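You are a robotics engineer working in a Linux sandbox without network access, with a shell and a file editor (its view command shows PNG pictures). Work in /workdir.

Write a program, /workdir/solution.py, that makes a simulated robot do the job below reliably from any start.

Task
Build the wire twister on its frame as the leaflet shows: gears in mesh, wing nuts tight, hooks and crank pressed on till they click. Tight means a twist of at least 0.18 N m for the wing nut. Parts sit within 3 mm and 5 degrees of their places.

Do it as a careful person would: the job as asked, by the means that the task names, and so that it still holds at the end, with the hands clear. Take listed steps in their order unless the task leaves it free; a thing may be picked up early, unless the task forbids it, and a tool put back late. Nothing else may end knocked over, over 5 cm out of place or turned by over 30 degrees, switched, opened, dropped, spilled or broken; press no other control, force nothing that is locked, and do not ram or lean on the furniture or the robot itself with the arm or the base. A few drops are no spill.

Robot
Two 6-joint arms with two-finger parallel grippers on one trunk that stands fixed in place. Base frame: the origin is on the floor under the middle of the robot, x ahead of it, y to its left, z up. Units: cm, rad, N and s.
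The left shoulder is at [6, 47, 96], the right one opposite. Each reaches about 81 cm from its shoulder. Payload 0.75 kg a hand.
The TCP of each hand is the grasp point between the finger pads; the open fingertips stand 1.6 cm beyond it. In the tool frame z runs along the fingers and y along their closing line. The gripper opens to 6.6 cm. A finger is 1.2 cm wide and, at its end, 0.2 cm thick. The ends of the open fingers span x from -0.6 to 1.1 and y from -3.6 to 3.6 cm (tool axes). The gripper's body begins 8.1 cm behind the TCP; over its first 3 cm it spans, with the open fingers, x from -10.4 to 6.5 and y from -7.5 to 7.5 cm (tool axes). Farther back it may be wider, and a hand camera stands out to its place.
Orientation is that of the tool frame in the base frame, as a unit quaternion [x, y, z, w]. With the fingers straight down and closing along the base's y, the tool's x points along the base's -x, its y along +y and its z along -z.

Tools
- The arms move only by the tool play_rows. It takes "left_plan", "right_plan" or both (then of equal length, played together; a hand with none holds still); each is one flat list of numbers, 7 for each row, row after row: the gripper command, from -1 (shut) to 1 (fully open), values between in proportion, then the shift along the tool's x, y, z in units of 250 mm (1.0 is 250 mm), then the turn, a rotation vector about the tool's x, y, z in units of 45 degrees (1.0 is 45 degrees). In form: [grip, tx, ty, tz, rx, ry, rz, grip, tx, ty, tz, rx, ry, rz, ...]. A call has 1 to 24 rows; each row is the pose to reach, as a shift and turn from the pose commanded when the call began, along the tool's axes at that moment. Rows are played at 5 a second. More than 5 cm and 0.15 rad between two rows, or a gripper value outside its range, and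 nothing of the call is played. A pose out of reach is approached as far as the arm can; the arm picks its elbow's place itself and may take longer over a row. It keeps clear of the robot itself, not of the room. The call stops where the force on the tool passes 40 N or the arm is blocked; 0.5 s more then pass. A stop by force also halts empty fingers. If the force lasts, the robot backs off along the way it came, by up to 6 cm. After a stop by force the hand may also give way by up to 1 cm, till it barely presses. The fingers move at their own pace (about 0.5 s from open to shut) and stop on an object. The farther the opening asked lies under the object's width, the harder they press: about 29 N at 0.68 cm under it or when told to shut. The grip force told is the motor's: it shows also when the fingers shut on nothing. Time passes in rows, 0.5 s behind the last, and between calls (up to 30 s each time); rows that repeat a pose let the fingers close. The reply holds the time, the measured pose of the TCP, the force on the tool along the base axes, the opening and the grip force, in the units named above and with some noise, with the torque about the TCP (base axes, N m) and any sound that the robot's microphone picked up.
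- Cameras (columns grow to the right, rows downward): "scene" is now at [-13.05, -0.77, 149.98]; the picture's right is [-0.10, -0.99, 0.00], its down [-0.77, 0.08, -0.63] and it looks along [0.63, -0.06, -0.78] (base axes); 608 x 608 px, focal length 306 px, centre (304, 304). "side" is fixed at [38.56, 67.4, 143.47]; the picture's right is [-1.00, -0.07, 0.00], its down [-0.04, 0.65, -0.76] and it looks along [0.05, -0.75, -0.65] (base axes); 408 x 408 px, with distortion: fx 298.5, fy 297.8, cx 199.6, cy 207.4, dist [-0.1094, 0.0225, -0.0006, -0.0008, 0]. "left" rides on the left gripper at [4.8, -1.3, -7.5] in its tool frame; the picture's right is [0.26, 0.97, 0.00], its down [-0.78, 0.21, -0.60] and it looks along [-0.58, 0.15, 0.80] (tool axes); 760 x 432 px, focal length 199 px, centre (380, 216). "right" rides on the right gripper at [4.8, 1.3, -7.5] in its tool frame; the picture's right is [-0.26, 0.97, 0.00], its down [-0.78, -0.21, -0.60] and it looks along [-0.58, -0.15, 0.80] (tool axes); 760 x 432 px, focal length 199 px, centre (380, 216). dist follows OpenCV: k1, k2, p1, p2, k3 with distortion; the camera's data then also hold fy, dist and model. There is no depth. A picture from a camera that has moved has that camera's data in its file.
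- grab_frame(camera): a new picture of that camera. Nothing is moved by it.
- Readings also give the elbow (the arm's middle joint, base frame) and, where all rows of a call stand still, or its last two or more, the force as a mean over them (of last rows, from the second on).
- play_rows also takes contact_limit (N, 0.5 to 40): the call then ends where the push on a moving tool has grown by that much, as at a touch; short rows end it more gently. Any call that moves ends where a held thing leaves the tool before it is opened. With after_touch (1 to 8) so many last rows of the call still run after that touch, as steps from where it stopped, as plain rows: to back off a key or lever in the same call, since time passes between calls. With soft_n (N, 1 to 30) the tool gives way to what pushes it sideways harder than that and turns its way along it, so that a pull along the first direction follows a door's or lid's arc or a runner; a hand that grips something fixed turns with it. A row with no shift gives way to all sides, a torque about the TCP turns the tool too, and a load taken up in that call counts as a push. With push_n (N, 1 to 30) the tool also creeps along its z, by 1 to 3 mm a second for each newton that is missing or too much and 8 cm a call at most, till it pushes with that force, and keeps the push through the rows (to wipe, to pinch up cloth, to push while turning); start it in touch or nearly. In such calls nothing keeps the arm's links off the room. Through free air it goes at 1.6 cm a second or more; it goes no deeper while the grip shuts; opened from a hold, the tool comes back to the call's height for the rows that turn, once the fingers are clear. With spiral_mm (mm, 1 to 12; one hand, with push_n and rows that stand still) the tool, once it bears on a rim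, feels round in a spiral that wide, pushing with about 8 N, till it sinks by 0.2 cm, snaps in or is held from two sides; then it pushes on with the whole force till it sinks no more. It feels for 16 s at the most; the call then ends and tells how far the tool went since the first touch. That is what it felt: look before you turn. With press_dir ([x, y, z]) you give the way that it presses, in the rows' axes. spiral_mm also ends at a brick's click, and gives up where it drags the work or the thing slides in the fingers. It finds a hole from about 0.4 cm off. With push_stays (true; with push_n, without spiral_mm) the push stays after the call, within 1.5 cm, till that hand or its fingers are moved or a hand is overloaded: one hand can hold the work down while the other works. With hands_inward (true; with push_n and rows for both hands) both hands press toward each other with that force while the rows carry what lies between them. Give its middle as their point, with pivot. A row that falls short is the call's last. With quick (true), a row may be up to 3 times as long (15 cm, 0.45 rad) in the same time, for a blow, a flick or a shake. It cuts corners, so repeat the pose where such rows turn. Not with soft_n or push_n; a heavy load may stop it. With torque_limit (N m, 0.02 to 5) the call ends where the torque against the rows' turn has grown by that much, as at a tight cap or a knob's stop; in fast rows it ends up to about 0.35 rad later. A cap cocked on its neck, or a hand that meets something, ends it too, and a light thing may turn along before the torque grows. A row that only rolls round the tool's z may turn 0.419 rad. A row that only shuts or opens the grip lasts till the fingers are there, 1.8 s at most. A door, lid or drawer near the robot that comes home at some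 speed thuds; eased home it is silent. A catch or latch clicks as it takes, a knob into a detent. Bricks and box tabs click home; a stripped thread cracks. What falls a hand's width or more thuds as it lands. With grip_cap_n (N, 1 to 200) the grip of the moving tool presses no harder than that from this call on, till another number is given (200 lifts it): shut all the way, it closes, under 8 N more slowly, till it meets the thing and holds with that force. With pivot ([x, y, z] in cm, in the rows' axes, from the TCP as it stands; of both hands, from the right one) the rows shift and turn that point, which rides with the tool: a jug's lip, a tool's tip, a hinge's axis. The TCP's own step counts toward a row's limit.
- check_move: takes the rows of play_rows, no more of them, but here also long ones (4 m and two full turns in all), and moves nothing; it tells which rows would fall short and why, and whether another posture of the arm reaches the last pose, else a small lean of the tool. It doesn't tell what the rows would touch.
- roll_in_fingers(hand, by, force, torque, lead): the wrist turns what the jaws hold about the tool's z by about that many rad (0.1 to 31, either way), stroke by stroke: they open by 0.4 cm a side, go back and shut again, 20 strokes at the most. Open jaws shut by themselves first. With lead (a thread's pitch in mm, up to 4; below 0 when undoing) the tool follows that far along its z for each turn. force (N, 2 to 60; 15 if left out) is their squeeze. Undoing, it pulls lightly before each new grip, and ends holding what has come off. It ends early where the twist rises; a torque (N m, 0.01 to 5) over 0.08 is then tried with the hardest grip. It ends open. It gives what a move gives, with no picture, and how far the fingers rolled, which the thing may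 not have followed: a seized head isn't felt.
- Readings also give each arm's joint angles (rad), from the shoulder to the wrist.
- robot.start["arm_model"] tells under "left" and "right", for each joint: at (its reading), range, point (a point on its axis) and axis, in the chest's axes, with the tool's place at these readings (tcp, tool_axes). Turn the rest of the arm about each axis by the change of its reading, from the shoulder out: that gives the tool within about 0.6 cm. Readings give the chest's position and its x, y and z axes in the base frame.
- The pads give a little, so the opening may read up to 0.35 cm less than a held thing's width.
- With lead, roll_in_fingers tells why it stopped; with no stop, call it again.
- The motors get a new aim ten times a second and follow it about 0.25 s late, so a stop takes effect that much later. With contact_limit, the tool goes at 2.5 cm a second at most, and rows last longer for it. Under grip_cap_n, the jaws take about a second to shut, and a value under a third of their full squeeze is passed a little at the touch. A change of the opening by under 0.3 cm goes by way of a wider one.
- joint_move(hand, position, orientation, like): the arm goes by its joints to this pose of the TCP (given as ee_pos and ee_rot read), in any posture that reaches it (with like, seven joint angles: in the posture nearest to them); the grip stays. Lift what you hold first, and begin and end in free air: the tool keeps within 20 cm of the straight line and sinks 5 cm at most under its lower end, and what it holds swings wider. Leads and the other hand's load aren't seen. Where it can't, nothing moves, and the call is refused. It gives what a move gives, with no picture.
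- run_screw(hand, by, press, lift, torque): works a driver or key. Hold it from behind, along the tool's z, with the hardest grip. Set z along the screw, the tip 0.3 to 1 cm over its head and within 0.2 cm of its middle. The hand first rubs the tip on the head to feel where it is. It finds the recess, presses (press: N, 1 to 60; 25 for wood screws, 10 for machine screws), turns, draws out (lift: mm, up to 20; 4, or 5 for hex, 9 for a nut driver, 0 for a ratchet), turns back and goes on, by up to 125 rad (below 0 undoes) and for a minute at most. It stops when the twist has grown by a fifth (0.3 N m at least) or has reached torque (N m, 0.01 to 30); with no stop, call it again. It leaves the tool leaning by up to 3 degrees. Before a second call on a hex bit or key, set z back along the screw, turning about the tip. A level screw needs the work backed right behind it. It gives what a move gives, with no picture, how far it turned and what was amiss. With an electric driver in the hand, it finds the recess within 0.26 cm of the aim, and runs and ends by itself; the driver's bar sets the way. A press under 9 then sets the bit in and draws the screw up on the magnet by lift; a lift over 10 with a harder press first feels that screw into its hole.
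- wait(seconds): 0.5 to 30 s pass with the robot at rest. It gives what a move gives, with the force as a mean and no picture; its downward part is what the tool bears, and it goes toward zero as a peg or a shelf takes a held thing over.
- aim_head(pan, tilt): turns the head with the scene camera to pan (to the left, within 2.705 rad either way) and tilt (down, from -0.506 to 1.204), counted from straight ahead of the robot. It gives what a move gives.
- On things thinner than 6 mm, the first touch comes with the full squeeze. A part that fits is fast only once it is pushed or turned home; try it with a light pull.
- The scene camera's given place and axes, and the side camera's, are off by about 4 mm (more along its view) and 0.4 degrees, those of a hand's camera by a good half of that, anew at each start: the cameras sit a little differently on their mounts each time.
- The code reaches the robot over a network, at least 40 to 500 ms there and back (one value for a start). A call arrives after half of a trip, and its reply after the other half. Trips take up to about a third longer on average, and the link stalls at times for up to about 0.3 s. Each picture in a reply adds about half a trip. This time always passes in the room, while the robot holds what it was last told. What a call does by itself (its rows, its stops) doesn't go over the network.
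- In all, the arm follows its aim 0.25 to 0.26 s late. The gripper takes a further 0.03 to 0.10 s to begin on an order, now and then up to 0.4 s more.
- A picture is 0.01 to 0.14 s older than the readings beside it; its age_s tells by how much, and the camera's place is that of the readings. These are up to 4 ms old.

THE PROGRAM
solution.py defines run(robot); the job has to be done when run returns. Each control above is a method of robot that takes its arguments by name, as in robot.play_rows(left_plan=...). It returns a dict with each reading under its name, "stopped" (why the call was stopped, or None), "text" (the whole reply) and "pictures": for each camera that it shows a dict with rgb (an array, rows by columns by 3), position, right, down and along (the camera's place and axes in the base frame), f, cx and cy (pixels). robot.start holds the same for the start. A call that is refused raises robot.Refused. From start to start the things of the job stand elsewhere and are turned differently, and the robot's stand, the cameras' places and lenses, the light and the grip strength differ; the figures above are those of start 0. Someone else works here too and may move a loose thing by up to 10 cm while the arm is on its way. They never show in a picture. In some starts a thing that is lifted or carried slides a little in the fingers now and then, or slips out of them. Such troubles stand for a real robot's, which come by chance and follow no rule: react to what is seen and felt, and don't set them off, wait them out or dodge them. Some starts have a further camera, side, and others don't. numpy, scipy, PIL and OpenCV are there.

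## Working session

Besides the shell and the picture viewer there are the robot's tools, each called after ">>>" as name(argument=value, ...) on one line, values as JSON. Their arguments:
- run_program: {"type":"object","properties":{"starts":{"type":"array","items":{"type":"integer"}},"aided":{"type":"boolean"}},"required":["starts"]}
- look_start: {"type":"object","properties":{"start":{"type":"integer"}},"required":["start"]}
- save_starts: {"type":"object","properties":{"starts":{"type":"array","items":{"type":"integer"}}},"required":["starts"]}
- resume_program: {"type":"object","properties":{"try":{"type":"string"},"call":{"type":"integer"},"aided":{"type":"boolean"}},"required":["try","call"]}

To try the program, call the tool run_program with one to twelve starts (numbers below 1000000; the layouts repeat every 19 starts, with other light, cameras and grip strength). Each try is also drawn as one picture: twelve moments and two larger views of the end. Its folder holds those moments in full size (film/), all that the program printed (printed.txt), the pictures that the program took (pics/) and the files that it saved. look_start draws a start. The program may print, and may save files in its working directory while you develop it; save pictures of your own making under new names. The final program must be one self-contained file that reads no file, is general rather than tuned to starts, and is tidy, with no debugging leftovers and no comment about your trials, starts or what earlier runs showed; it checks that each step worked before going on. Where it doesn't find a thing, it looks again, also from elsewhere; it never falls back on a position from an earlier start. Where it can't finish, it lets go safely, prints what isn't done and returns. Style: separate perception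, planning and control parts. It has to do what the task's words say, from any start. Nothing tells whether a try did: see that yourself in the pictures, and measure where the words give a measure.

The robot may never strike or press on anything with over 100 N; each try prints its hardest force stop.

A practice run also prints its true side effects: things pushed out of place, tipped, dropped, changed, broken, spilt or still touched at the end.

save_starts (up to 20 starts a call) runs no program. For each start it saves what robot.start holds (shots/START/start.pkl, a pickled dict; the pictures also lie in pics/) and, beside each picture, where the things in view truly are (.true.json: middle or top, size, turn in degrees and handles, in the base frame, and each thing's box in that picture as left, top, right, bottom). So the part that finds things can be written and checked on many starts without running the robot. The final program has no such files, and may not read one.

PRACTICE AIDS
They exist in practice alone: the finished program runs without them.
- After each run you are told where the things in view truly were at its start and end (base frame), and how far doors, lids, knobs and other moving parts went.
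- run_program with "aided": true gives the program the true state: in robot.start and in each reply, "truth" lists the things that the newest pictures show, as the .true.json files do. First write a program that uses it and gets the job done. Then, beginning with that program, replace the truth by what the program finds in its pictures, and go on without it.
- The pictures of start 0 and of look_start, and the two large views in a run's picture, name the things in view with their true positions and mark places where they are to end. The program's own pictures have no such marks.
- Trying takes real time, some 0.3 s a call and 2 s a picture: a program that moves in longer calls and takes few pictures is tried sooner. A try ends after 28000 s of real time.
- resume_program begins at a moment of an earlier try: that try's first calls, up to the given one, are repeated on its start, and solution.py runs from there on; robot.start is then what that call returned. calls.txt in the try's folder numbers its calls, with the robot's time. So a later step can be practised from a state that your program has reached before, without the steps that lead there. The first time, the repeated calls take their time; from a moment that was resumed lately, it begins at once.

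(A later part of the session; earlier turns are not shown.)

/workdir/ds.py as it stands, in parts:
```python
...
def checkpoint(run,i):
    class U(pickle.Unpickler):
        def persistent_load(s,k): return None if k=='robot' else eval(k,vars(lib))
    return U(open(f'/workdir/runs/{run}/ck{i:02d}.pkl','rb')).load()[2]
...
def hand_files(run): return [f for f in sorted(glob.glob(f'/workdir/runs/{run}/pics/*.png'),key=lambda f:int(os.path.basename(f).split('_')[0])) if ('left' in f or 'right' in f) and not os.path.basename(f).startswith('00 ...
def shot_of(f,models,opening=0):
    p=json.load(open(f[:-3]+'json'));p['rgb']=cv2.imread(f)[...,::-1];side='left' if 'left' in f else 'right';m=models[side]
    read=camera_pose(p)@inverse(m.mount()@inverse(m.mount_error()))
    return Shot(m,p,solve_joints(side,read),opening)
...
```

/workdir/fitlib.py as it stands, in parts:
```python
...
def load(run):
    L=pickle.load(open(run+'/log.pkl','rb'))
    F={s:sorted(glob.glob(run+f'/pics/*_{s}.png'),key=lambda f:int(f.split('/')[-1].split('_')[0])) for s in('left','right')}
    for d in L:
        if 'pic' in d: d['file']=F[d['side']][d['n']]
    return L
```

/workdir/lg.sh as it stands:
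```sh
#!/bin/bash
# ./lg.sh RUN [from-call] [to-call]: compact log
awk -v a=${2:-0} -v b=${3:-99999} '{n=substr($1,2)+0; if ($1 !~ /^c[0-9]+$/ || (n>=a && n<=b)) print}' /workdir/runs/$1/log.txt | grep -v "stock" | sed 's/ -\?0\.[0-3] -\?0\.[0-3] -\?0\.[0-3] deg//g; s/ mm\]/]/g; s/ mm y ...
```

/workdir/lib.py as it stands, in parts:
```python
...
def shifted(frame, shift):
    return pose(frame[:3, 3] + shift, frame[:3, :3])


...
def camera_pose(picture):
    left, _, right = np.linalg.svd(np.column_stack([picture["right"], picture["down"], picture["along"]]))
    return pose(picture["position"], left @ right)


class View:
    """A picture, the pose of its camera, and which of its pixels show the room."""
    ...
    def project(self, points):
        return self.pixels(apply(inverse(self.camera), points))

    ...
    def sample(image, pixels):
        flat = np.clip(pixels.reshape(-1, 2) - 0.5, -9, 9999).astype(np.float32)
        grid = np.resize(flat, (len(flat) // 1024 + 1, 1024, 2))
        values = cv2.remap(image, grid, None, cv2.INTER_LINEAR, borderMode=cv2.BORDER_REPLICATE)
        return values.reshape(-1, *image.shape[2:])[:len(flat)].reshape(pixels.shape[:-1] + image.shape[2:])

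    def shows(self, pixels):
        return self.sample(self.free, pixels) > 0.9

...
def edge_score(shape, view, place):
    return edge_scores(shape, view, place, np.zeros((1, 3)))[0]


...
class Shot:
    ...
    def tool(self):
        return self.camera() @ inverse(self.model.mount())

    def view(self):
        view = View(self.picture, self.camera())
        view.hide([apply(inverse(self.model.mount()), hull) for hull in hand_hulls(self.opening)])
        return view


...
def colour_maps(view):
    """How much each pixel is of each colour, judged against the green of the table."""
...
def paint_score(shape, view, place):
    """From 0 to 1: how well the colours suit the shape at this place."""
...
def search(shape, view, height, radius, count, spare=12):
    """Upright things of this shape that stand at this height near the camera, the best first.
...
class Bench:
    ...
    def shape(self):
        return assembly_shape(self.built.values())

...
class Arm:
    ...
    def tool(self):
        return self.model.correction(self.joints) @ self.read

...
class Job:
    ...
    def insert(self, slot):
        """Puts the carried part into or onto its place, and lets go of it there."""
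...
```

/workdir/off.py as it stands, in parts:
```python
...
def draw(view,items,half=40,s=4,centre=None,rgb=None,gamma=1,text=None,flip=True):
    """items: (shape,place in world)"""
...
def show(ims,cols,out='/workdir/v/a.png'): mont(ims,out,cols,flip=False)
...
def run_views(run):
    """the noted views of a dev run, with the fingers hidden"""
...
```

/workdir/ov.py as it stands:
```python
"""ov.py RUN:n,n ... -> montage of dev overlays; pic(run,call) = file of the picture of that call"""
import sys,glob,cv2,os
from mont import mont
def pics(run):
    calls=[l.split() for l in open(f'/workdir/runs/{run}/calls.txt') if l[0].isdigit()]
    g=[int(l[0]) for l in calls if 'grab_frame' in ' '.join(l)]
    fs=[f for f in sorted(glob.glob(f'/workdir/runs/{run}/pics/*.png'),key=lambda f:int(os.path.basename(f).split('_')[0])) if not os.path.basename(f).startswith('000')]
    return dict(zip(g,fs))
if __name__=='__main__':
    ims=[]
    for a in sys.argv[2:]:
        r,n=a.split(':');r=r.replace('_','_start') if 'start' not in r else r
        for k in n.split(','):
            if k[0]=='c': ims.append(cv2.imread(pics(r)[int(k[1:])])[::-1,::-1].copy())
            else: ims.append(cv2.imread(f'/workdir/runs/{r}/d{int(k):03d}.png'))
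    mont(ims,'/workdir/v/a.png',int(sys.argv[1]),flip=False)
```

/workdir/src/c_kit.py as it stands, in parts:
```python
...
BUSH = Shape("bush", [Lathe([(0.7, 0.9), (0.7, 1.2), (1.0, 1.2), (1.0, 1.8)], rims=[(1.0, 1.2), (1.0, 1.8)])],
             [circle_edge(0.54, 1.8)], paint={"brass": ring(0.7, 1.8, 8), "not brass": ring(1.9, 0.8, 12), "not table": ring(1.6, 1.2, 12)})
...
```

```bash
cd /workdir; for s in 35 37 38 39 40 42 43; do echo "== $s"; ./lg.sh 033_start$s | grep "PLAN cover\|drawn\|frame off" | tail -n +2 | awk '{printf "%s\n",$0}' | grep -v "^$" | cut -c1-90 | awk '/PLAN|frame off/{print; next} {k++; if (k%3==1) print}' | head -16; done
```

```text
== 35
c487 PLAN cover left [ 39. -55.1 -55.1] 1.45 [56.52 -3.69 78.98]
c498 drawn [7.3 9.1 .3 mm .3 -.1 .7 deg] [. 8. .] 2.40
c501 drawn [-1.2 -.3 .1] [ 1.67 10.2 . ] 2.40
c504 drawn [-3.3 -.7 .3 mm .2 .4 -.6 deg] [.7 9.69 . ] 2.40
c509 frame off its goal [4.8 .3 0 mm .0 .0 .8 deg]
c641 PLAN cover left [ 39. -54.16 -54.16] 1.38 [57.06 12.36 78.98]
c655 drawn [1.5 1.4 -2.0 mm .4 .2 -.2 deg] [-1.44 -9.47 . ] 2.41
c658 drawn [3.1 4.1 -3.1] [-1.32 -9.29 . ] 2.41
c664 frame off its goal [-1.9 -1.9 0 mm .0 .0 .8 deg]
== 37
c455 PLAN cover left [ 39. -54.96 -54.96] 1.31 [56.46 -3.39 78.78]
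c465 drawn [6.8 9.5 -.5 mm .7 .2 .4 deg] [. 8. .] 2.43
c468 drawn [5.4 9.9 -1.8 mm .3 .6 .8 deg] [ 1.73 10.33 . ] 2.40
c475 frame off its goal [7.0 -8.1 .0]
c609 PLAN cover left [ 39. -55.25 -55.25] 1.25 [57.2 10.82 78.78]
c619 drawn [-6.2 -10.9 .4 mm -.2 -.4 -1.2 deg] [-.42 -7.99 . ] 2.44
c622 drawn [.0 -.4 -1.1 mm .4 -.1 -.6 deg] [-1.73 -9.8 . ] 2.46
c629 frame off its goal [.4 4.4 .0 mm .0 .0 -3.7 deg]
== 38
c489 PLAN cover left [ 39. -55.17 -55.17] 1.23 [56.06 -3.36 78.83]
c498 drawn [6.6 9.3 -.1 mm .8 .1 .5 deg] [. 8. .] 2.39
c501 drawn [4.6 9.5 -1.0 mm .4 .5 .8 deg] [ 1.9 10.59 . ] 2.39
c508 frame off its goal [10.5 -.4 .0 mm 0 0 .9 deg]
c641 PLAN cover left [ 39. -54.67 -54.67] 1.23 [57.08 11.67 78.83]
c650 drawn [-6.2 -10.1 -.5 mm -.3 -.3 -1.0 deg] [-.54 -7.98 . ] 2.42
c653 drawn [-3.3 -2.3 -1.8 mm .0 -.2 -.6 deg] [-1.64 -9.52 . ] 2.42
c660 frame off its goal [1.2 7.4 .0 mm 0 .0 .8 deg]
== 39
c483 PLAN cover left [ 36. -58.97 -55.04] 1.05 [58.7 17.82 74.01]
c620 PLAN cover left [ 36. -55.36 -55.36] 1.03 [55.41 -3.03 78.81]
c629 drawn [6.1 8.4 .3 mm .6 0 .7 deg] [. 8. .] 2.45
c632 drawn [-.6 -.5 -.1] [1.3 9.65 . ] 2.40
c638 frame off its goal [.9 -3.8 0 mm .0 .0 -2.3 deg]
c779 PLAN cover left [ 36. -47.78 -47.78] 1.04 [55.16 8.9 78.81]
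c792 drawn [-4.7 -6.0 -1.5 mm .5 .3 -1.1 deg] [-.32 -8.66 . ] 2.42
c795 drawn [1.6 2.6 -3.0] [-.98 -9.25 . ] 2.41
c800 frame off its goal [.1 -3.8 0 mm .0 .0 -4.8 deg]
== 40
c487 PLAN cover left [ 42. -55.17 -55.17] 1.58 [56.88 -4.19 78.78]
c498 drawn [3.5 18.6 -.2 mm .6 .0 .3 deg] [. 8. .] 2.46
c501 drawn [1.5 23.3 -.2 mm 1.8 1.0 .3 deg] [. 4.91 . ] 2.45
c504 drawn [1.8 22.6 -.3 mm 2.1 1.0 .4 deg] [. 3.02 . ] 2.45
c507 drawn [2.3 22.7 -.4 mm 2.1 1.0 .6 deg] [. 1.85 . ] 2.41
c514 frame off its goal [-10.3 -164.8 0 mm .0 .0 1.6 deg]
c514 PLAN cover left [ 36. -54.89 -54.89] 1.10 [55.86 -2.67 78.78]
c525 drawn [6.0 13.2 -.7 mm .5 .1 .6 deg] [.5 7.98 . ] 2.44
c528 drawn [2.9 23.5 -.4 mm 2.1 1.1 .5 deg] [.31 4.9 . ] 2.44
c531 drawn [3.1 23.3 -.6 mm 2.2 1.0 .6 deg] [.19 3.01 . ] 2.41
c534 drawn [3.0 23.5 -.8 mm 2.3 1.2 .7 deg] [.12 1.85 . ] 2.41
c540 frame off its goal [-17.6 -150.2 0 mm .0 .0 2.6 deg]
c540 PLAN cover left [ 33. -54.46 -54.46] .85 [55.13 -1.21 78.78]
c550 drawn [4.4 23.2 -.5 mm 1.3 .2 .6 deg] [.79 6.75 . ] 2.43
c553 drawn [3.9 23.6 -.7 mm 1.8 .5 .7 deg] [.48 4.15 . ] 2.43
c556 drawn [4.7 22.8 -.7 mm 2.2 .9 .6 deg] [.3 2.55 . ] 2.43
== 42
c616 PLAN cover left [ 39. -54.48 -54.48] 1.25 [56.78 -2.87 78.86]
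c625 drawn [7.2 8.1 -.4 mm .3 .2 .6 deg] [. 8. .] 2.45
c628 drawn [2.1 5.5 -.8 mm .2 .4 .6 deg] [ 1.7 10.26 . ] 2.40
c635 frame off its goal [5.4 -5.0 .0]
c775 PLAN cover left [ 39. -54.4 -54.4] 1.23 [57.41 11.8 78.86]
c785 drawn [-5.6 -7.8 0 mm .2 -.1 -1.3 deg] [-.34 -7.99 . ] 2.42
c788 drawn [-.3 .6 -.8 mm .3 0 -.6 deg] [-1.39 -9.24 . ] 2.42
c795 frame off its goal [2.0 4.5 .0 mm .0 0 -2.0 deg]
== 43
c446 PLAN cover left [ 39. -54.53 -54.53] 1.42 [57.09 -3.26 78.69]
c454 drawn [8.1 9.1 -.2 mm .5 0 .7 deg] [. 8. .] 2.43
c457 drawn [6.4 8.8 -1.1 mm .2 .3 1.0 deg] [ 2.27 10.59 . ] 2.39
c460 drawn [-7.1 -8.6 -1.8 mm .3 .5 -1.6 deg] [ 2.07 10.73 . ] 2.39
c465 frame off its goal [9.3 5.4 0 mm 0 .0 1.7 deg]
c611 PLAN cover left [ 39. -52.17 -52.17] 1.37 [57.96 14.31 78.69]
c628 drawn [-3.6 -2.7 -1.4 mm .5 -.1 -.9 deg] [-1.08 -8.87 . ] 2.43
c631 drawn [-2.5 -.5 -3.0 mm .5 .2 -.4 deg] [-1.86 -9.37 . ] 2.42
c637 frame off its goal [-.7 5.8 0 mm 0 .0 2.1 deg]
```

```bash
cd /workdir; ./lg.sh 033_start40 556 620 | grep -v TEXT | cut -c1-120 | head -30; grep -c "40 N" runs/033_start*/log.txt | tr '\n' ' '; python3 - <<'E'
import sys;sys.path.insert(0,"/workdir")
from ds import *
for run,rng in (('033_start40',(496,501)),('033_start40',(574,584)),('033_start38',(497,501))):
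    d=pickle.load(open(f'runs/{run}/dev.pkl','rb'))
    for m in d['moves']:
        if rng[0]<=m['call']<=rng[1]: print(run[-2:],m['call'],m['q'],'aim-q',(m['aim']-m['q'])*1000,'h',m['heading'],'lag',m['lag'][:,1:3].ravel()*1000)
E
```

```text
c556 drawn [4.7 22.8 -.7 mm 2.2 .9 .6 deg] [.3 2.55 . ] 2.43
c557 drawn [4.7 22.9 -.7 mm 2.2 .8 .6 deg] [.25 2.17 . ] 2.42
c558 drawn [4.5 23.3 -.8 mm 2.2 .8 .7 deg] [.22 1.84 . ] 2.42
c559 drawn [4.6 22.9 -1.0 mm 2.0 .6 .7 deg] [.18 1.56 . ] 2.42
c564 frame .44 [.1 -.1 0 mm .0 .0 .4 deg] #112
c564 frame off its goal [-24.6 -134.3 0 mm .0 .0 2.9 deg]
c564 SETBACK the frame does not slide to its place
c568 frame .57 [-.3 -.7 0] #113
c568 PLAN cover left [ 27. -53.97 -53.97] .66 [54.4 .3 78.78]
c570 look .83 [.3 .6 0] #114 T(-3.3 -9.6 .2 mm yaw -89 tilt 0)
c572 hover .91 [0 .3 0] #115 T(-3.2 -9.9 .2 mm yaw -89 tilt 0)
c576 closed 2.42 [.6 -.5 .4] [.95 .03 2.73]
c577 drawn [7.8 10.8 .0 mm .7 .2 .9 deg] [1.45 7.87 . ] 2.40
c578 drawn [8.2 13.1 -.3 mm .5 .3 1.3 deg] [2.07 8.73 . ] 2.39
c579 drawn [4.8 6.2 -.5 mm .3 .5 1.3 deg] [2.73 9.78 . ] 2.39
c580 drawn [1.4 5.1 -1.0 mm 0 .8 1.1 deg] [ 3.11 10.27 . ] 2.43
c581 drawn [-8.2 -6.7 -1.1 mm -.1 .9 -.6 deg] [ 3.23 10.68 . ] 2.42
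c586 frame .39 [.7 .0 0 mm .0 .0 -.9 deg] #116
c586 frame off its goal [6.2 -9.8 0 mm .0 .0 1.7 deg]
c606 relay at [30. -8. 73.99]
c606 PLAN wing nut right [ . -63.6 83.57] .25 [ 41.99 -31.18 73.99]
c609 look .70 [.6 -.7 .0 mm .0 .0 1.0 deg] #117 T(-.4 4.5 .1 mm yaw 1 tilt 0)
c611 hover .76 [0 .2 .4] #118 T(-.4 4.3 -.2)
c615 closed 3.48 [-.6 .5 .0] [ .4 -.04 2.22]
c619 held 3.48 .53 [0 .0 .0] #119 T(-2.8 4.0 2.1 mm yaw 1 tilt 1)
runs/033_start32/log.txt:0 runs/033_start33/log.txt:0 runs/033_start34/log.txt:0 runs/033_start35/log.txt:0 runs/033_start36/log.txt:0 runs/033_start37/log.txt:0 runs/033_start38/log.txt:0 runs/033_start39/log.txt:1 runs/033_start40/log.txt:34 runs/033_start41/log.txt:0 runs/033_start42/log.txt:0 runs/033_start43/log.txt:0 40 496 [-0.74  1.1   0.73 -0.26  0.66  0.34] aim-q [  0.28 -23.6  -10.38   2.25  -4.34  -4.25] h [-0.1   1.    1.   -0.62 -1.    1.  ] lag [ 0.54 -6.51  6.19 -3.55]
40 498 [-0.73  1.06  0.81 -0.3   0.61  0.38] aim-q [  0.   -25.56  -7.95  -0.82  -2.89   0.  ] h [ 1. -1.  1. -1. -1.  1.] lag [ 0.98 -6.98  6.19 -3.55]
40 499 [-0.73  1.05  0.83 -0.32  0.6   0.41] aim-q [ -0.   -25.5   -7.93  -0.85  -2.87  -0.  ] h [ 1. -1.  1. -1. -1.  1.] lag [ 0.98 -6.98  6.19 -3.55]
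40 500 [-0.73  1.04  0.86 -0.34  0.57  0.42] aim-q [  0.   -25.43  -7.92  -0.85  -2.88   0.  ] h [ 1. -1.  1. -1. -1.  1.] lag [ 0.98 -6.98  6.19 -3.55]
40 501 [-0.73  1.03  0.89 -0.36  0.55  0.44] aim-q [  0.   -25.36  -7.9   -0.85  -2.89  -0.  ] h [ 1. -1.  1. -1. -1.  1.] lag [ 0.98 -6.98  6.19 -3.55]
40 574 [-0.73  1.03  0.75 -0.12  0.94  0.22] aim-q [  0.07 -25.24  -0.85  -1.19  -4.15   0.32] h [ 0.38  1.    1.   -1.   -1.    1.  ] lag [ 0.89 -5.2   6.19 -2.35]
40 575 [-0.73  1.03  0.76 -0.12  0.94  0.22] aim-q [ -0.34 -24.34  -8.82   1.48  -5.11  -0.63] h [ 0.07 -0.6   1.   -0.72 -1.    0.32] lag [ 0.78 -4.    6.19 -2.35]
40 577 [-0.71  0.97  0.89 -0.16  0.87  0.28] aim-q [ 81.58 -58.69 -13.1   17.23   6.21   1.14] h [ 1. -1.  1. -1. -1.  1.] lag [ 0.78 -4.27  6.15 -2.35]
40 578 [-0.68  0.92  0.99 -0.19  0.83  0.34] aim-q [ 94.05 -62.38  -2.45  18.58  -2.86  -2.87] h [ 1. -1.  1. -1. -1.  1.] lag [ 0.78 -4.27  6.15 -2.35]
40 579 [-0.63  0.87  1.09 -0.22  0.79  0.42] aim-q [ 92.78 -52.27 -19.44  21.94   2.34 -17.6 ] h [ 1. -1.  1. -1. -1.  1.] lag [ 0.78 -4.27  6.15 -2.35]
40 580 [-0.58  0.83  1.15 -0.24  0.77  0.48] aim-q [ 95.23 -56.93  -6.73  12.23  -5.2  -10.33] h [ 1. -1.  1. -1. -1.  1.] lag [ 0.78 -4.27  6.15 -2.35]
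40 581 [-0.52  0.8   1.21 -0.27  0.75  0.54] aim-q [ 74.76 -59.08  -0.79   6.76  -7.72  -1.54] h [ 1. -1.  1. -1. -1.  1.] lag [ 0.78 -4.27  6.15 -2.35]
40 582 [-0.52  0.8   1.22 -0.28  0.74  0.54] aim-q [ -1.41 -18.57 -14.52   4.91   5.4   -7.05] h [0. 0. 0. 0. 0. 0.] lag [ 0.78 -4.27  6.15 -2.35]
40 583 [-0.52  0.8   1.22 -0.28  0.74  0.54] aim-q [ -0.   -22.41  -6.97  -0.83  -1.73  -0.  ] h [0. 0. 0. 0. 0. 0.] lag [ 0.78 -4.27  6.15 -2.35]
38 498 [-0.72  0.98  0.95 -0.36  0.54  0.48] aim-q [ 72.51 -57.87 -12.72  16.03   6.17  -4.92] h [ 1. -1.  1. -1. -1.  1.] lag [ 1.22 -5.71  1.67  1.87]
38 499 [-0.69  0.92  1.07 -0.42  0.5   0.58] aim-q [ 86.98 -58.71  -4.11  12.86  -8.32  -7.03] h [ 1. -1.  1. -1. -1.  1.] lag [ 1.22 -5.71  1.67  1.87]
38 500 [-0.65  0.86  1.19 -0.51  0.45  0.7 ] aim-q [ 95.44 -52.78 -14.77  21.22  -0.04 -17.7 ] h [ 1. -1.  1. -1. -1.  1.] lag [ 1.22 -5.71  1.67  1.87]
38 501 [-0.61  0.81  1.27 -0.58  0.43  0.8 ] aim-q [101.36 -55.57  -4.92   9.47  -7.84  -6.06] h [ 1. -1.  1. -1. -1.  1.] lag [ 1.22 -5.71  1.67  1.87]
```

```bash
cd /workdir; ./lg.sh 033_start32 50 150 | grep -v "frame\|slot" | cut -c1-140; ./lg.sh 033_start33 240 270 | grep -v "frame\|slot"| cut -c1-140;  ./lg.sh 033_start34 470 505 | cut -c1-140; python3 ov.py 2 033_32:c66 033_33:c246 033_34:c498,c500
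```

```text
c63 CHECKPOINT 1 t=188 cpu=68 rss=325
c64 PLAN bush right [18. 64.19 37.44] .25 [33.16 9.16 74.65]
c66 look .38 [-4.6 -3.4 0] #1 T(4.0 3.8 -.5)
c66 SETBACK a bush is not where it was seen
c96 PLAN bush right [18. 64.18 37.43] .25 [33.18 9.17 74.65]
c98 look .31 [-3.5 -4.9 0] #3 T(2.7 5.2 -.5)
c98 SETBACK a bush is not where it was seen
c142 PLAN bush right [18. 62.52 37.42] .25 [32.62 4.19 74.65]
c144 look .38 [-3.3 -3.0 0] #5 T(3.1 3.1 -.5)
c144 SETBACK a bush is not where it was seen
c241 large 1.01 [.8 1.5 .0] #67 T(3.7 2.0 -1.7)
c241 CHECKPOINT 11 t=548 cpu=104 rss=326
c243 PLAN sleeve left [ 39. -58.6 -49.87] 2.20 [54.27 30.76 74.17]
c246 look .38 [-2.3 3.0 0] #69 T(4.6 -.6 -1.7)
c246 SETBACK a sleeve is not where it was seen
c263 PLAN sleeve left [ 39. -58.8 -49.89] 2.22 [54.22 30.58 74.17]
c266 look .40 [-1.8 4.6 0] #71 T(4.6 -.5 -1.7)
c266 SETBACK a sleeve is not where it was seen
c472 frame .50 [1.6 -.4 0 mm 0 .0 1.9 deg] #102
c472 frame off its goal [10.1 7.2 0 mm 0 .0 1.9 deg]
c478 relay at [30. -6. 73.97]
c478 PLAN wing nut right [ . -7.88 84.36] .08 [ 43.9 -17.95 73.97]
c480 look .95 [-1.8 -.4 0 mm .0 0 .5 deg] #103 T(-10.2 -8.1 .3 mm yaw -1 tilt 0)
c482 hover 1.06 [.1 -.2 -.2] #104 T(-10.3 -7.9 .5 mm yaw -1 tilt 0)
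c486 closed 3.50 [-.1 .1 1.4] [.33 .01 2.08]
c490 held 3.50 .61 [-.1 -.4 0] #105 T(-7.8 -7.0 0 mm yaw -1 tilt 1)
c496 PLAN wing nut left [ 18. -95.64 4.14] .62 [30. -6. 73.97]
c498 look .93 [1.8 -2.6 0] #106 T(-8.8 -2.4 .3)
c500 hover .00 [.1 -2.0 -.2 mm .0 .0 7.4 deg] #107
c500 SETBACK a wing nut is not where it was seen
c502 frame .58 [-.1 .1 0] #108
```

View /workdir/v/a.png

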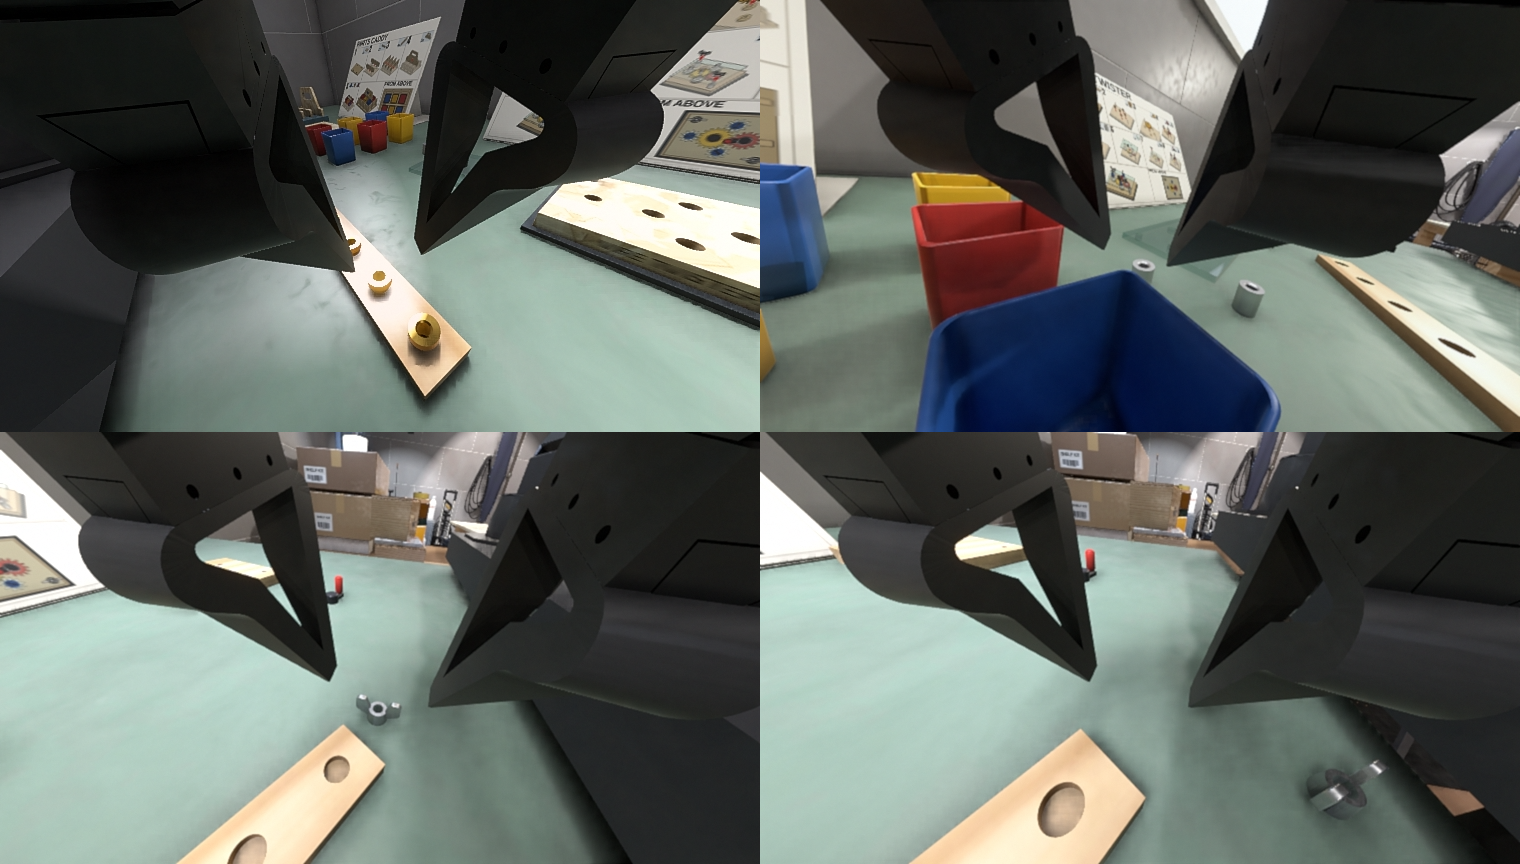

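```bash
cd /workdir; python3 - <<'E'
import sys;sys.path.insert(0,"/workdir")
from ds import *
ims=[]
for n in (14,15,3,7,10,17):
    f=glob.glob(f'shots/{n}/**/*scene.png',recursive=True)[0];p=json.load(open(f[:-3]+'json'));p['rgb']=cv2.imread(f)[...,::-1]
    v=View(p,camera_pose(p));X,Y=np.meshgrid(np.arange(95,12,-.2),np.arange(70,-70,-.22),indexing='ij')
    uv=v.project(np.dstack([X,Y,0*X+74])).astype('f4')
    im=cv2.remap(cv2.imread(f),uv,None,cv2.INTER_CUBIC)
    for x in range(20,95,10):
        for y in range(-60,70,10): cv2.circle(im,(int((70-y)/.22),int((95-x)/.2)),2 if y else 3,(255,0,255),-1)
    ims.append(im)
show(ims,3)
E
```

```text
(no output)
```

View /workdir/v/a.png

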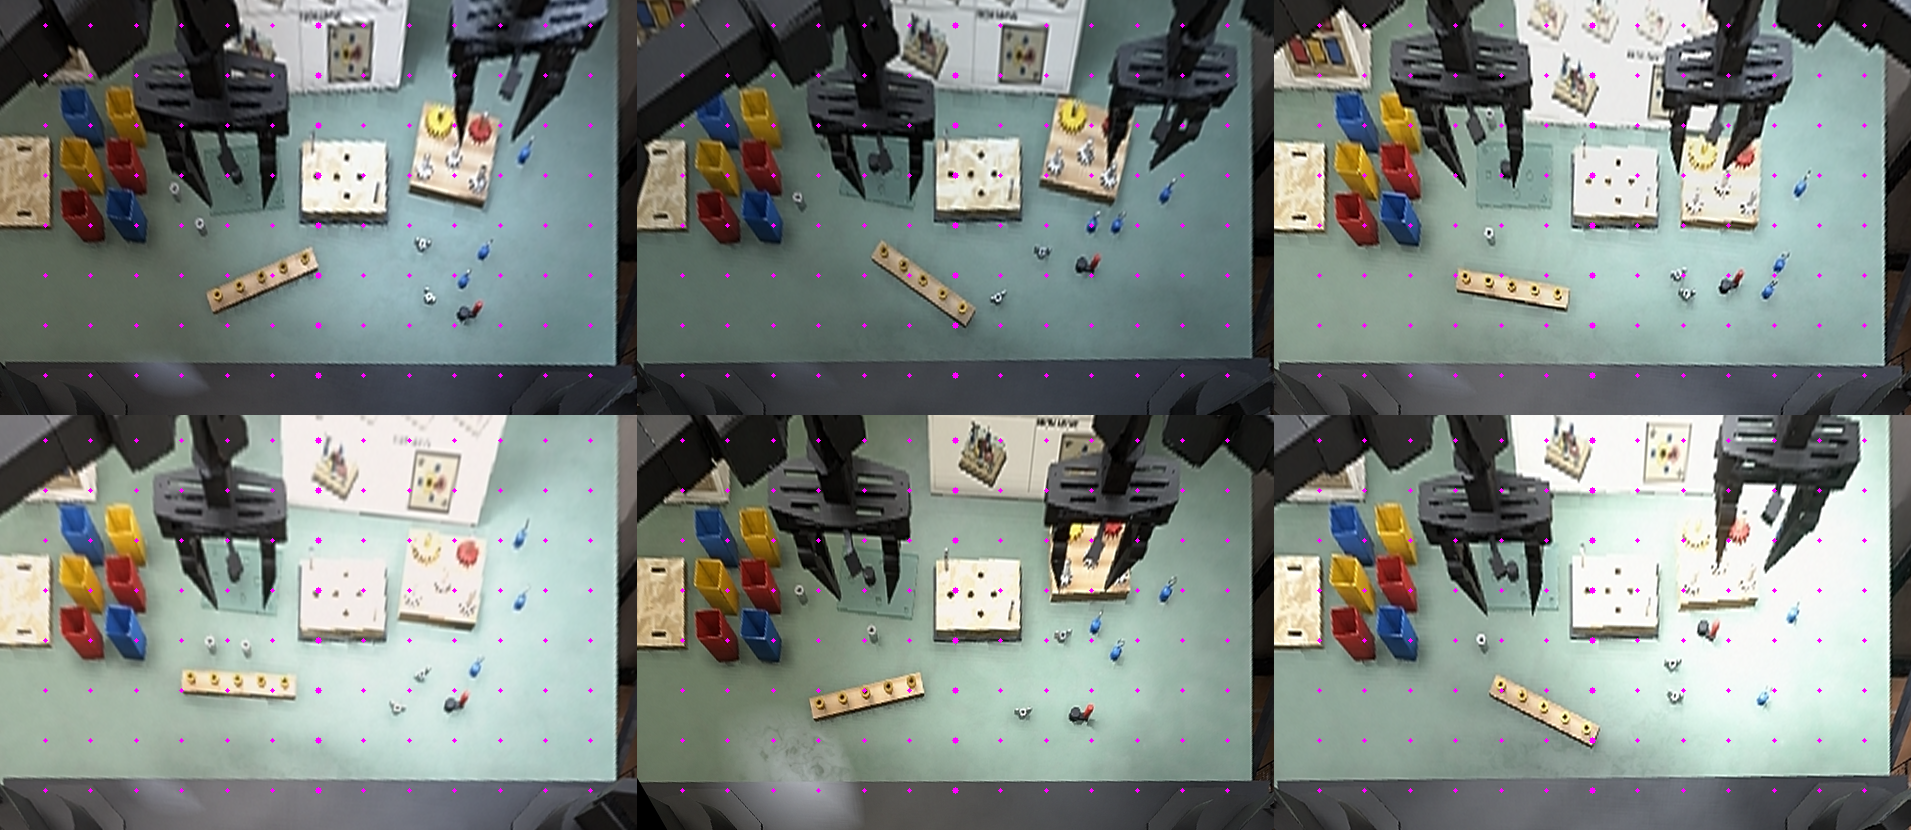

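```bash
cd /workdir; cat > /tmp/a4.py <<'E'
import sys;sys.path.insert(0,"/workdir")
from ds import *
import re
V,d=run_views('033_start32');ims=[]
L={int(re.search(r'#(\d+)',l).group(1)):l.strip() for l in open(f'runs/033_start32/log.txt') if '#' in l}
for v in V:
    if v['tag']=='look':
        m=re.search(r'T\((\S+) (\S+) (\S+)',L[v['n']]);p=shifted(v['place'],np.array([float(x) for x in m.groups()])*[.1,.1,0])
        print(L[v['n']],edge_score(BUSH,v['v'],p),paint_score(BUSH,v['v'],p),edge_score(BUSH,v['v'],v['place']),paint_score(BUSH,v['v'],v['place']))
        ims+= [draw(v['v'],[(BUSH,p)],half=24,s=8,text='true'),draw(v['v'],[(BUSH,v['place'])],half=24,s=8,text='fit')]
show(ims,4)
E
python3 /tmp/a4.py
```

```text
c66 look 0.38 [-4.6 -3.4 -0.0 mm -0.0 0.0 0.0 deg] #1 T(4.0 3.8 -0.5 mm yaw -0 tilt 0) 0.40674536980267706 0.16229466946938423 0.3983457361873619 0.16187262204268163
c98 look 0.31 [-3.5 -4.9 -0.0 mm 0.0 -0.0 -0.0 deg] #3 T(2.7 5.2 -0.5 mm yaw -0 tilt 0) 0.43757500268589455 0.10285211920914113 0.3244749085393397 0.10102986609056545
c144 look 0.38 [-3.3 -3.0 -0.0 mm -0.0 0.0 0.0 deg] #5 T(3.1 3.1 -0.5 mm yaw -0 tilt 0) 0.46125905518860766 0.12233977661385798 0.40671336230755 0.1359457012769153
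c194 look 0.45 [-1.2 -0.2 -0.0 mm -0.0 0.0 -0.0 deg] #11 T(0.8 0.3 -0.5 mm yaw -0 tilt 0) 0.4365021733669101 0.09232905574450676 0.47687180444197674 0.09361780739855144
```

View /workdir/v/a.png

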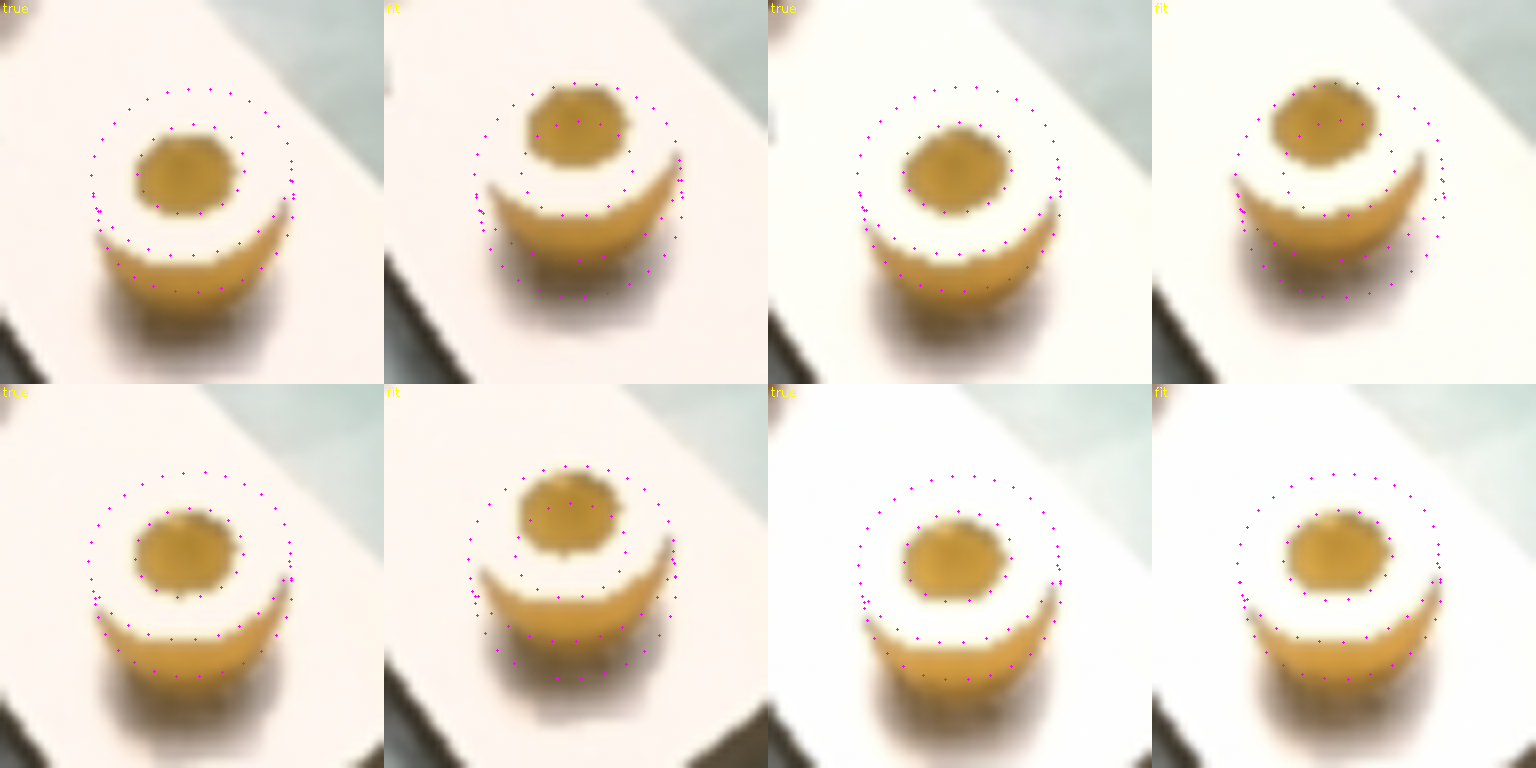

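```bash
cd /workdir; for s in 35 37 38 39 40 42 43; do ./lg.sh 033_start$s | awk -v s=$s '/lowered/{l=$0} /pressed [0-9]/{if($3==3){printf "\n%s %s |",s,l}; printf " %sN %s",$3,$6}' ; done | tr -d '[]' | cut -c1-150; echo; echo rubbed; for s in 33 34 35 36 37 38 39 40 41 42 43; do ./lg.sh 033_start$s | awk -v s=$s '/PLAN/{k=$3" "$4} /lowered/{l=$3" "$4" "$5; n=0} /rubbed|wiggled/{if(n==0) printf "\n%s %s: %s |",s,k,l; n++; printf " %s %s",$2,$5}'; done | tr -d '[]' | cut -c1-150
```

```text
35 c683 lowered -.3 -.3 3.7 | 3N -.1
35 c703 lowered .4 .8 4.8 | 3N -.6
35 c727 lowered -.1 -.8 2.0 mm -.5 -.1 .0 deg | 3N -1.3
35 c751 lowered .7 -.1 4.4 | 3N -1.9
37 c648 lowered -.1 -.4 3.2 | 3N -.1 6N -.4 10N -.6 15N .5
37 c669 lowered .1 -.2 4.1 | 3N .9
37 c687 lowered .6 0 5.7 | 3N -1.1
37 c708 lowered -.5 -.3 3.1 mm 0 .4 -.2 deg | 3N -1.5
38 c678 lowered -1.0 -1.7 1.7 mm -.4 .4 .1 deg | 3N -.5
38 c700 lowered -.9 -.8 2.2 mm 0 .4 .1 deg | 3N -.4
38 c720 lowered .8 1.0 5.7 mm .2 -.4 0 deg | 3N -.5
38 c739 lowered .6 1.0 4.0 | 3N -1.3
39 c816 lowered .5 -.3 4.0 | 3N .0
39 c837 lowered .3 -.2 3.6 | 3N -.1
39 c856 lowered .6 .0 2.9 mm -.4 .1 .1 deg | 3N -.3
39 c878 lowered .8 .2 6.9 | 3N -.8
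40 c783 lowered .5 .2 4.0 | 3N 1.7
40 c803 lowered .7 .4 3.8 | 3N -.2 6N .3
40 c824 lowered .9 .7 5.3 | 3N .2
40 c848 lowered .0 -.2 5.1 | 3N -.7
42 c815 lowered -1.3 -2.1 1.1 mm -.7 .2 .2 deg | 3N .4
42 c842 lowered -1.2 -.4 .9 mm -.3 .5 .1 deg | 3N -.6 6N -1.3 10N .3
42 c867 lowered 1.1 .1 2.6 | 3N -.6
42 c886 lowered 1.9 1.6 5.8 mm .0 -.4 0 deg | 3N -1.8
43 c652 lowered .8 0 3.2 | 3N -.4 6N -.9 10N .5
43 c675 lowered .6 .4 3.0 | 3N -6.8 6N -6.6 10N -.4 15N 1.6 20N 1.4 25N 1.8
43 c687 lowered .8 .0 4.5 | 3N -.6 6N -.9 10N -.2 15N 0 20N .2 25N .6
43 c709 lowered 1.3 .3 8.0 | 3N 7.0 6N 2.9 10N 3.1 15N 11.6 20N 11.8 25N 11.6

rubbed

33 bush right: .0 .2 2.2 | rubbed 8.0
33 bush left: -.7 2.3 -.2 | rubbed 4.7
33 small gear: -.2 -.4 2.1 | rubbed 7.5
34 bush right: -.9 -.4 .3 | rubbed 4.7
34 bush right: -.8 .3 .6 | rubbed 6.2
34 bush right: -1.5 -.3 -.1 | rubbed 6.1
34 large gear: -.3 -.1 1.8 | rubbed 4.5
34 sleeve right: -.8 -.6 -.6 | rubbed 4.2
35 bush right: -2.1 -.2 -.1 | rubbed 2.8 wiggled -2.2 wiggled -2.2
35 bush left: -1.2 .3 .1 | rubbed 4.5 wiggled -2.3 wiggled -2.1
35 hook right: -.1 -.8 2.0 | rubbed 6.7
36 bush right: -.7 -.1 2.2 | rubbed 3.4
36 bush right: -.6 -.2 1.5 | rubbed 1.4 rubbed 1.5
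38 bush left: -.7 -.1 1.0 | rubbed 5.4
38 large gear: -.7 -.6 1.7 | rubbed 6.2
38 hook right: -1.0 -1.7 1.7 | rubbed 5.2
39 bush right: -.4 -1.2 1.2 | rubbed 1.8 rubbed 1.2
39 bush right: -1.2 -.4 2.1 | rubbed 5.7 wiggled -.8
39 bush right: -1.7 .1 .9 | rubbed 5.9
39 bush left: -1.5 1.1 .5 | rubbed 7.5 wiggled -2.8 wiggled -2.8
39 cover left: -1.5 2.3 -3.2 | rubbed -3.0 rubbed -2.7
39 cover left: -1.4 1.7 -2.7 | rubbed -2.9 rubbed -2.8
39 cover left: -1.8 1.8 -2.3 | rubbed -2.9 rubbed -2.4
39 cover left: -1.2 1.0 -2.6 | rubbed -3.2 rubbed -3.1
39 cover left: .0 .9 4.3 | wiggled -.8
40 bush right: -2.3 -.7 -.5 | rubbed -.6 rubbed -.6
40 bush right: -1.8 -.4 -.5 | rubbed -.7 rubbed 6.3
40 bush right: -1.2 -1.4 -.2 | rubbed -.5 rubbed 4.9
40 bush left: -.7 .6 1.7 | rubbed 6.2
40 bush left: -.7 .3 1.8 | rubbed 5.5
40 small gear: -.4 -.4 2.1 | rubbed 4.7
40 small gear: -.3 .6 1.7 | rubbed 7.5
40 cover left: -1.4 .6 -2.8 | rubbed -2.6 rubbed -2.6
41 bush right: -1.2 -.4 2.2 | wiggled -2.1 wiggled -2.3
41 bush left: -2.0 1.5 -.4 | rubbed 4.4
42 bush right: .4 .1 3.8 | wiggled -3.3 wiggled -3.3
42 bush right: -1.0 -1.4 1.0 | rubbed 3.7 wiggled -2.9 wiggled -2.9
42 bush right: -.7 -.1 2.2 | wiggled -4.1 wiggled -4.3
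42 bush right: -.5 -.1 1.3 | rubbed 2.9 wiggled -4.5 wiggled -4.3
42 bush right: -1.5 -.4 .6 | rubbed 3.9 wiggled -4.1 wiggled -4.1
42 bush right: -1.4 -.9 .6 | rubbed 3.3 wiggled -4.4 wiggled -4.4
42 bush right: -.1 -.7 2.6 | wiggled -.1
42 bush right: -1.4 -1.8 -.9 | rubbed -.5 rubbed 4.7 wiggled -2.5 wiggled -2.5
42 bush left: -.9 1.0 -.8 | rubbed 4.0
42 small gear: .0 -.1 1.9 | rubbed 4.3
42 hook right: -1.3 -2.1 1.1 | rubbed 2.8
42 hook right: .1 -.4 1.9 | rubbed 2.1 rubbed 1.8
42 hook right: -1.2 -.4 .9 | rubbed 2.2
43 bush left: -.6 -.1 1.7 | rubbed 4.7
43 crank gear: -.2 -.1 1.9 | rubbed 3.9
43 hook right: -.3 -.3 .8 | rubbed 1.1 rubbed 1.0
```

```bash
cd /workdir; cp -r src /tmp/src_bak4
cat > /tmp/a5.py <<'E'
import sys;sys.path.insert(0,"/workdir")
from ds import *
import ds
def surv(run):
    ck=checkpoint(run,0);models={s:a.model for s,a in ck.get('arms',ck.get('hands')).items()};out=[]
    for f in hand_files(run)[14:20]:
        s=shot_of(f,models);s.file=f
        if abs(s.tool()[2,3]-ck['bench'].table-20)>1.5: break
        out.append(s)
    return out,ck['bench']
if __name__=='__main__':
  ims=[]
  for run in sorted(glob.glob('runs/03[13]_*')):
    run=run[5:]
    try: shots,bench=surv(run)
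    except Exception as e: continue
    if len(shots)<6: continue
    G=np.stack(np.meshgrid(np.arange(80,20,-1.),np.arange(60,-60,-1.),[bench.table+.5],indexing='ij'),-1)[:,:,0]
    least=np.full(G.shape[:2],2.)
    for s in shots:
        v=s.view();uv=v.project(G);m=colour_maps(v);viv=np.max([m[k] for k in('red','blue','yellow')],0)
        least=np.where(v.shows(uv),np.minimum(least,v.sample(viv,uv)),least)
    least[least>1.5]=0
    op=cv2.morphologyEx((least>.5).astype('u1'),cv2.MORPH_OPEN,np.ones((3,3)))
    im=cv2.resize(np.dstack([least*255,least*255*(1-op),least*255]).astype('u1'),None,fx=3,fy=3,interpolation=0);cv2.putText(im,run,(130,170),0,.45,(0,255,255),1)
    cv2.line(im,(66,0),(66,200),(0,255,0));ims.append(im)
  show(ims,5)
E
time python3 /tmp/a5.py
```

```text
real	0m21.780s
user	0m20.099s
sys	0m1.414s
```

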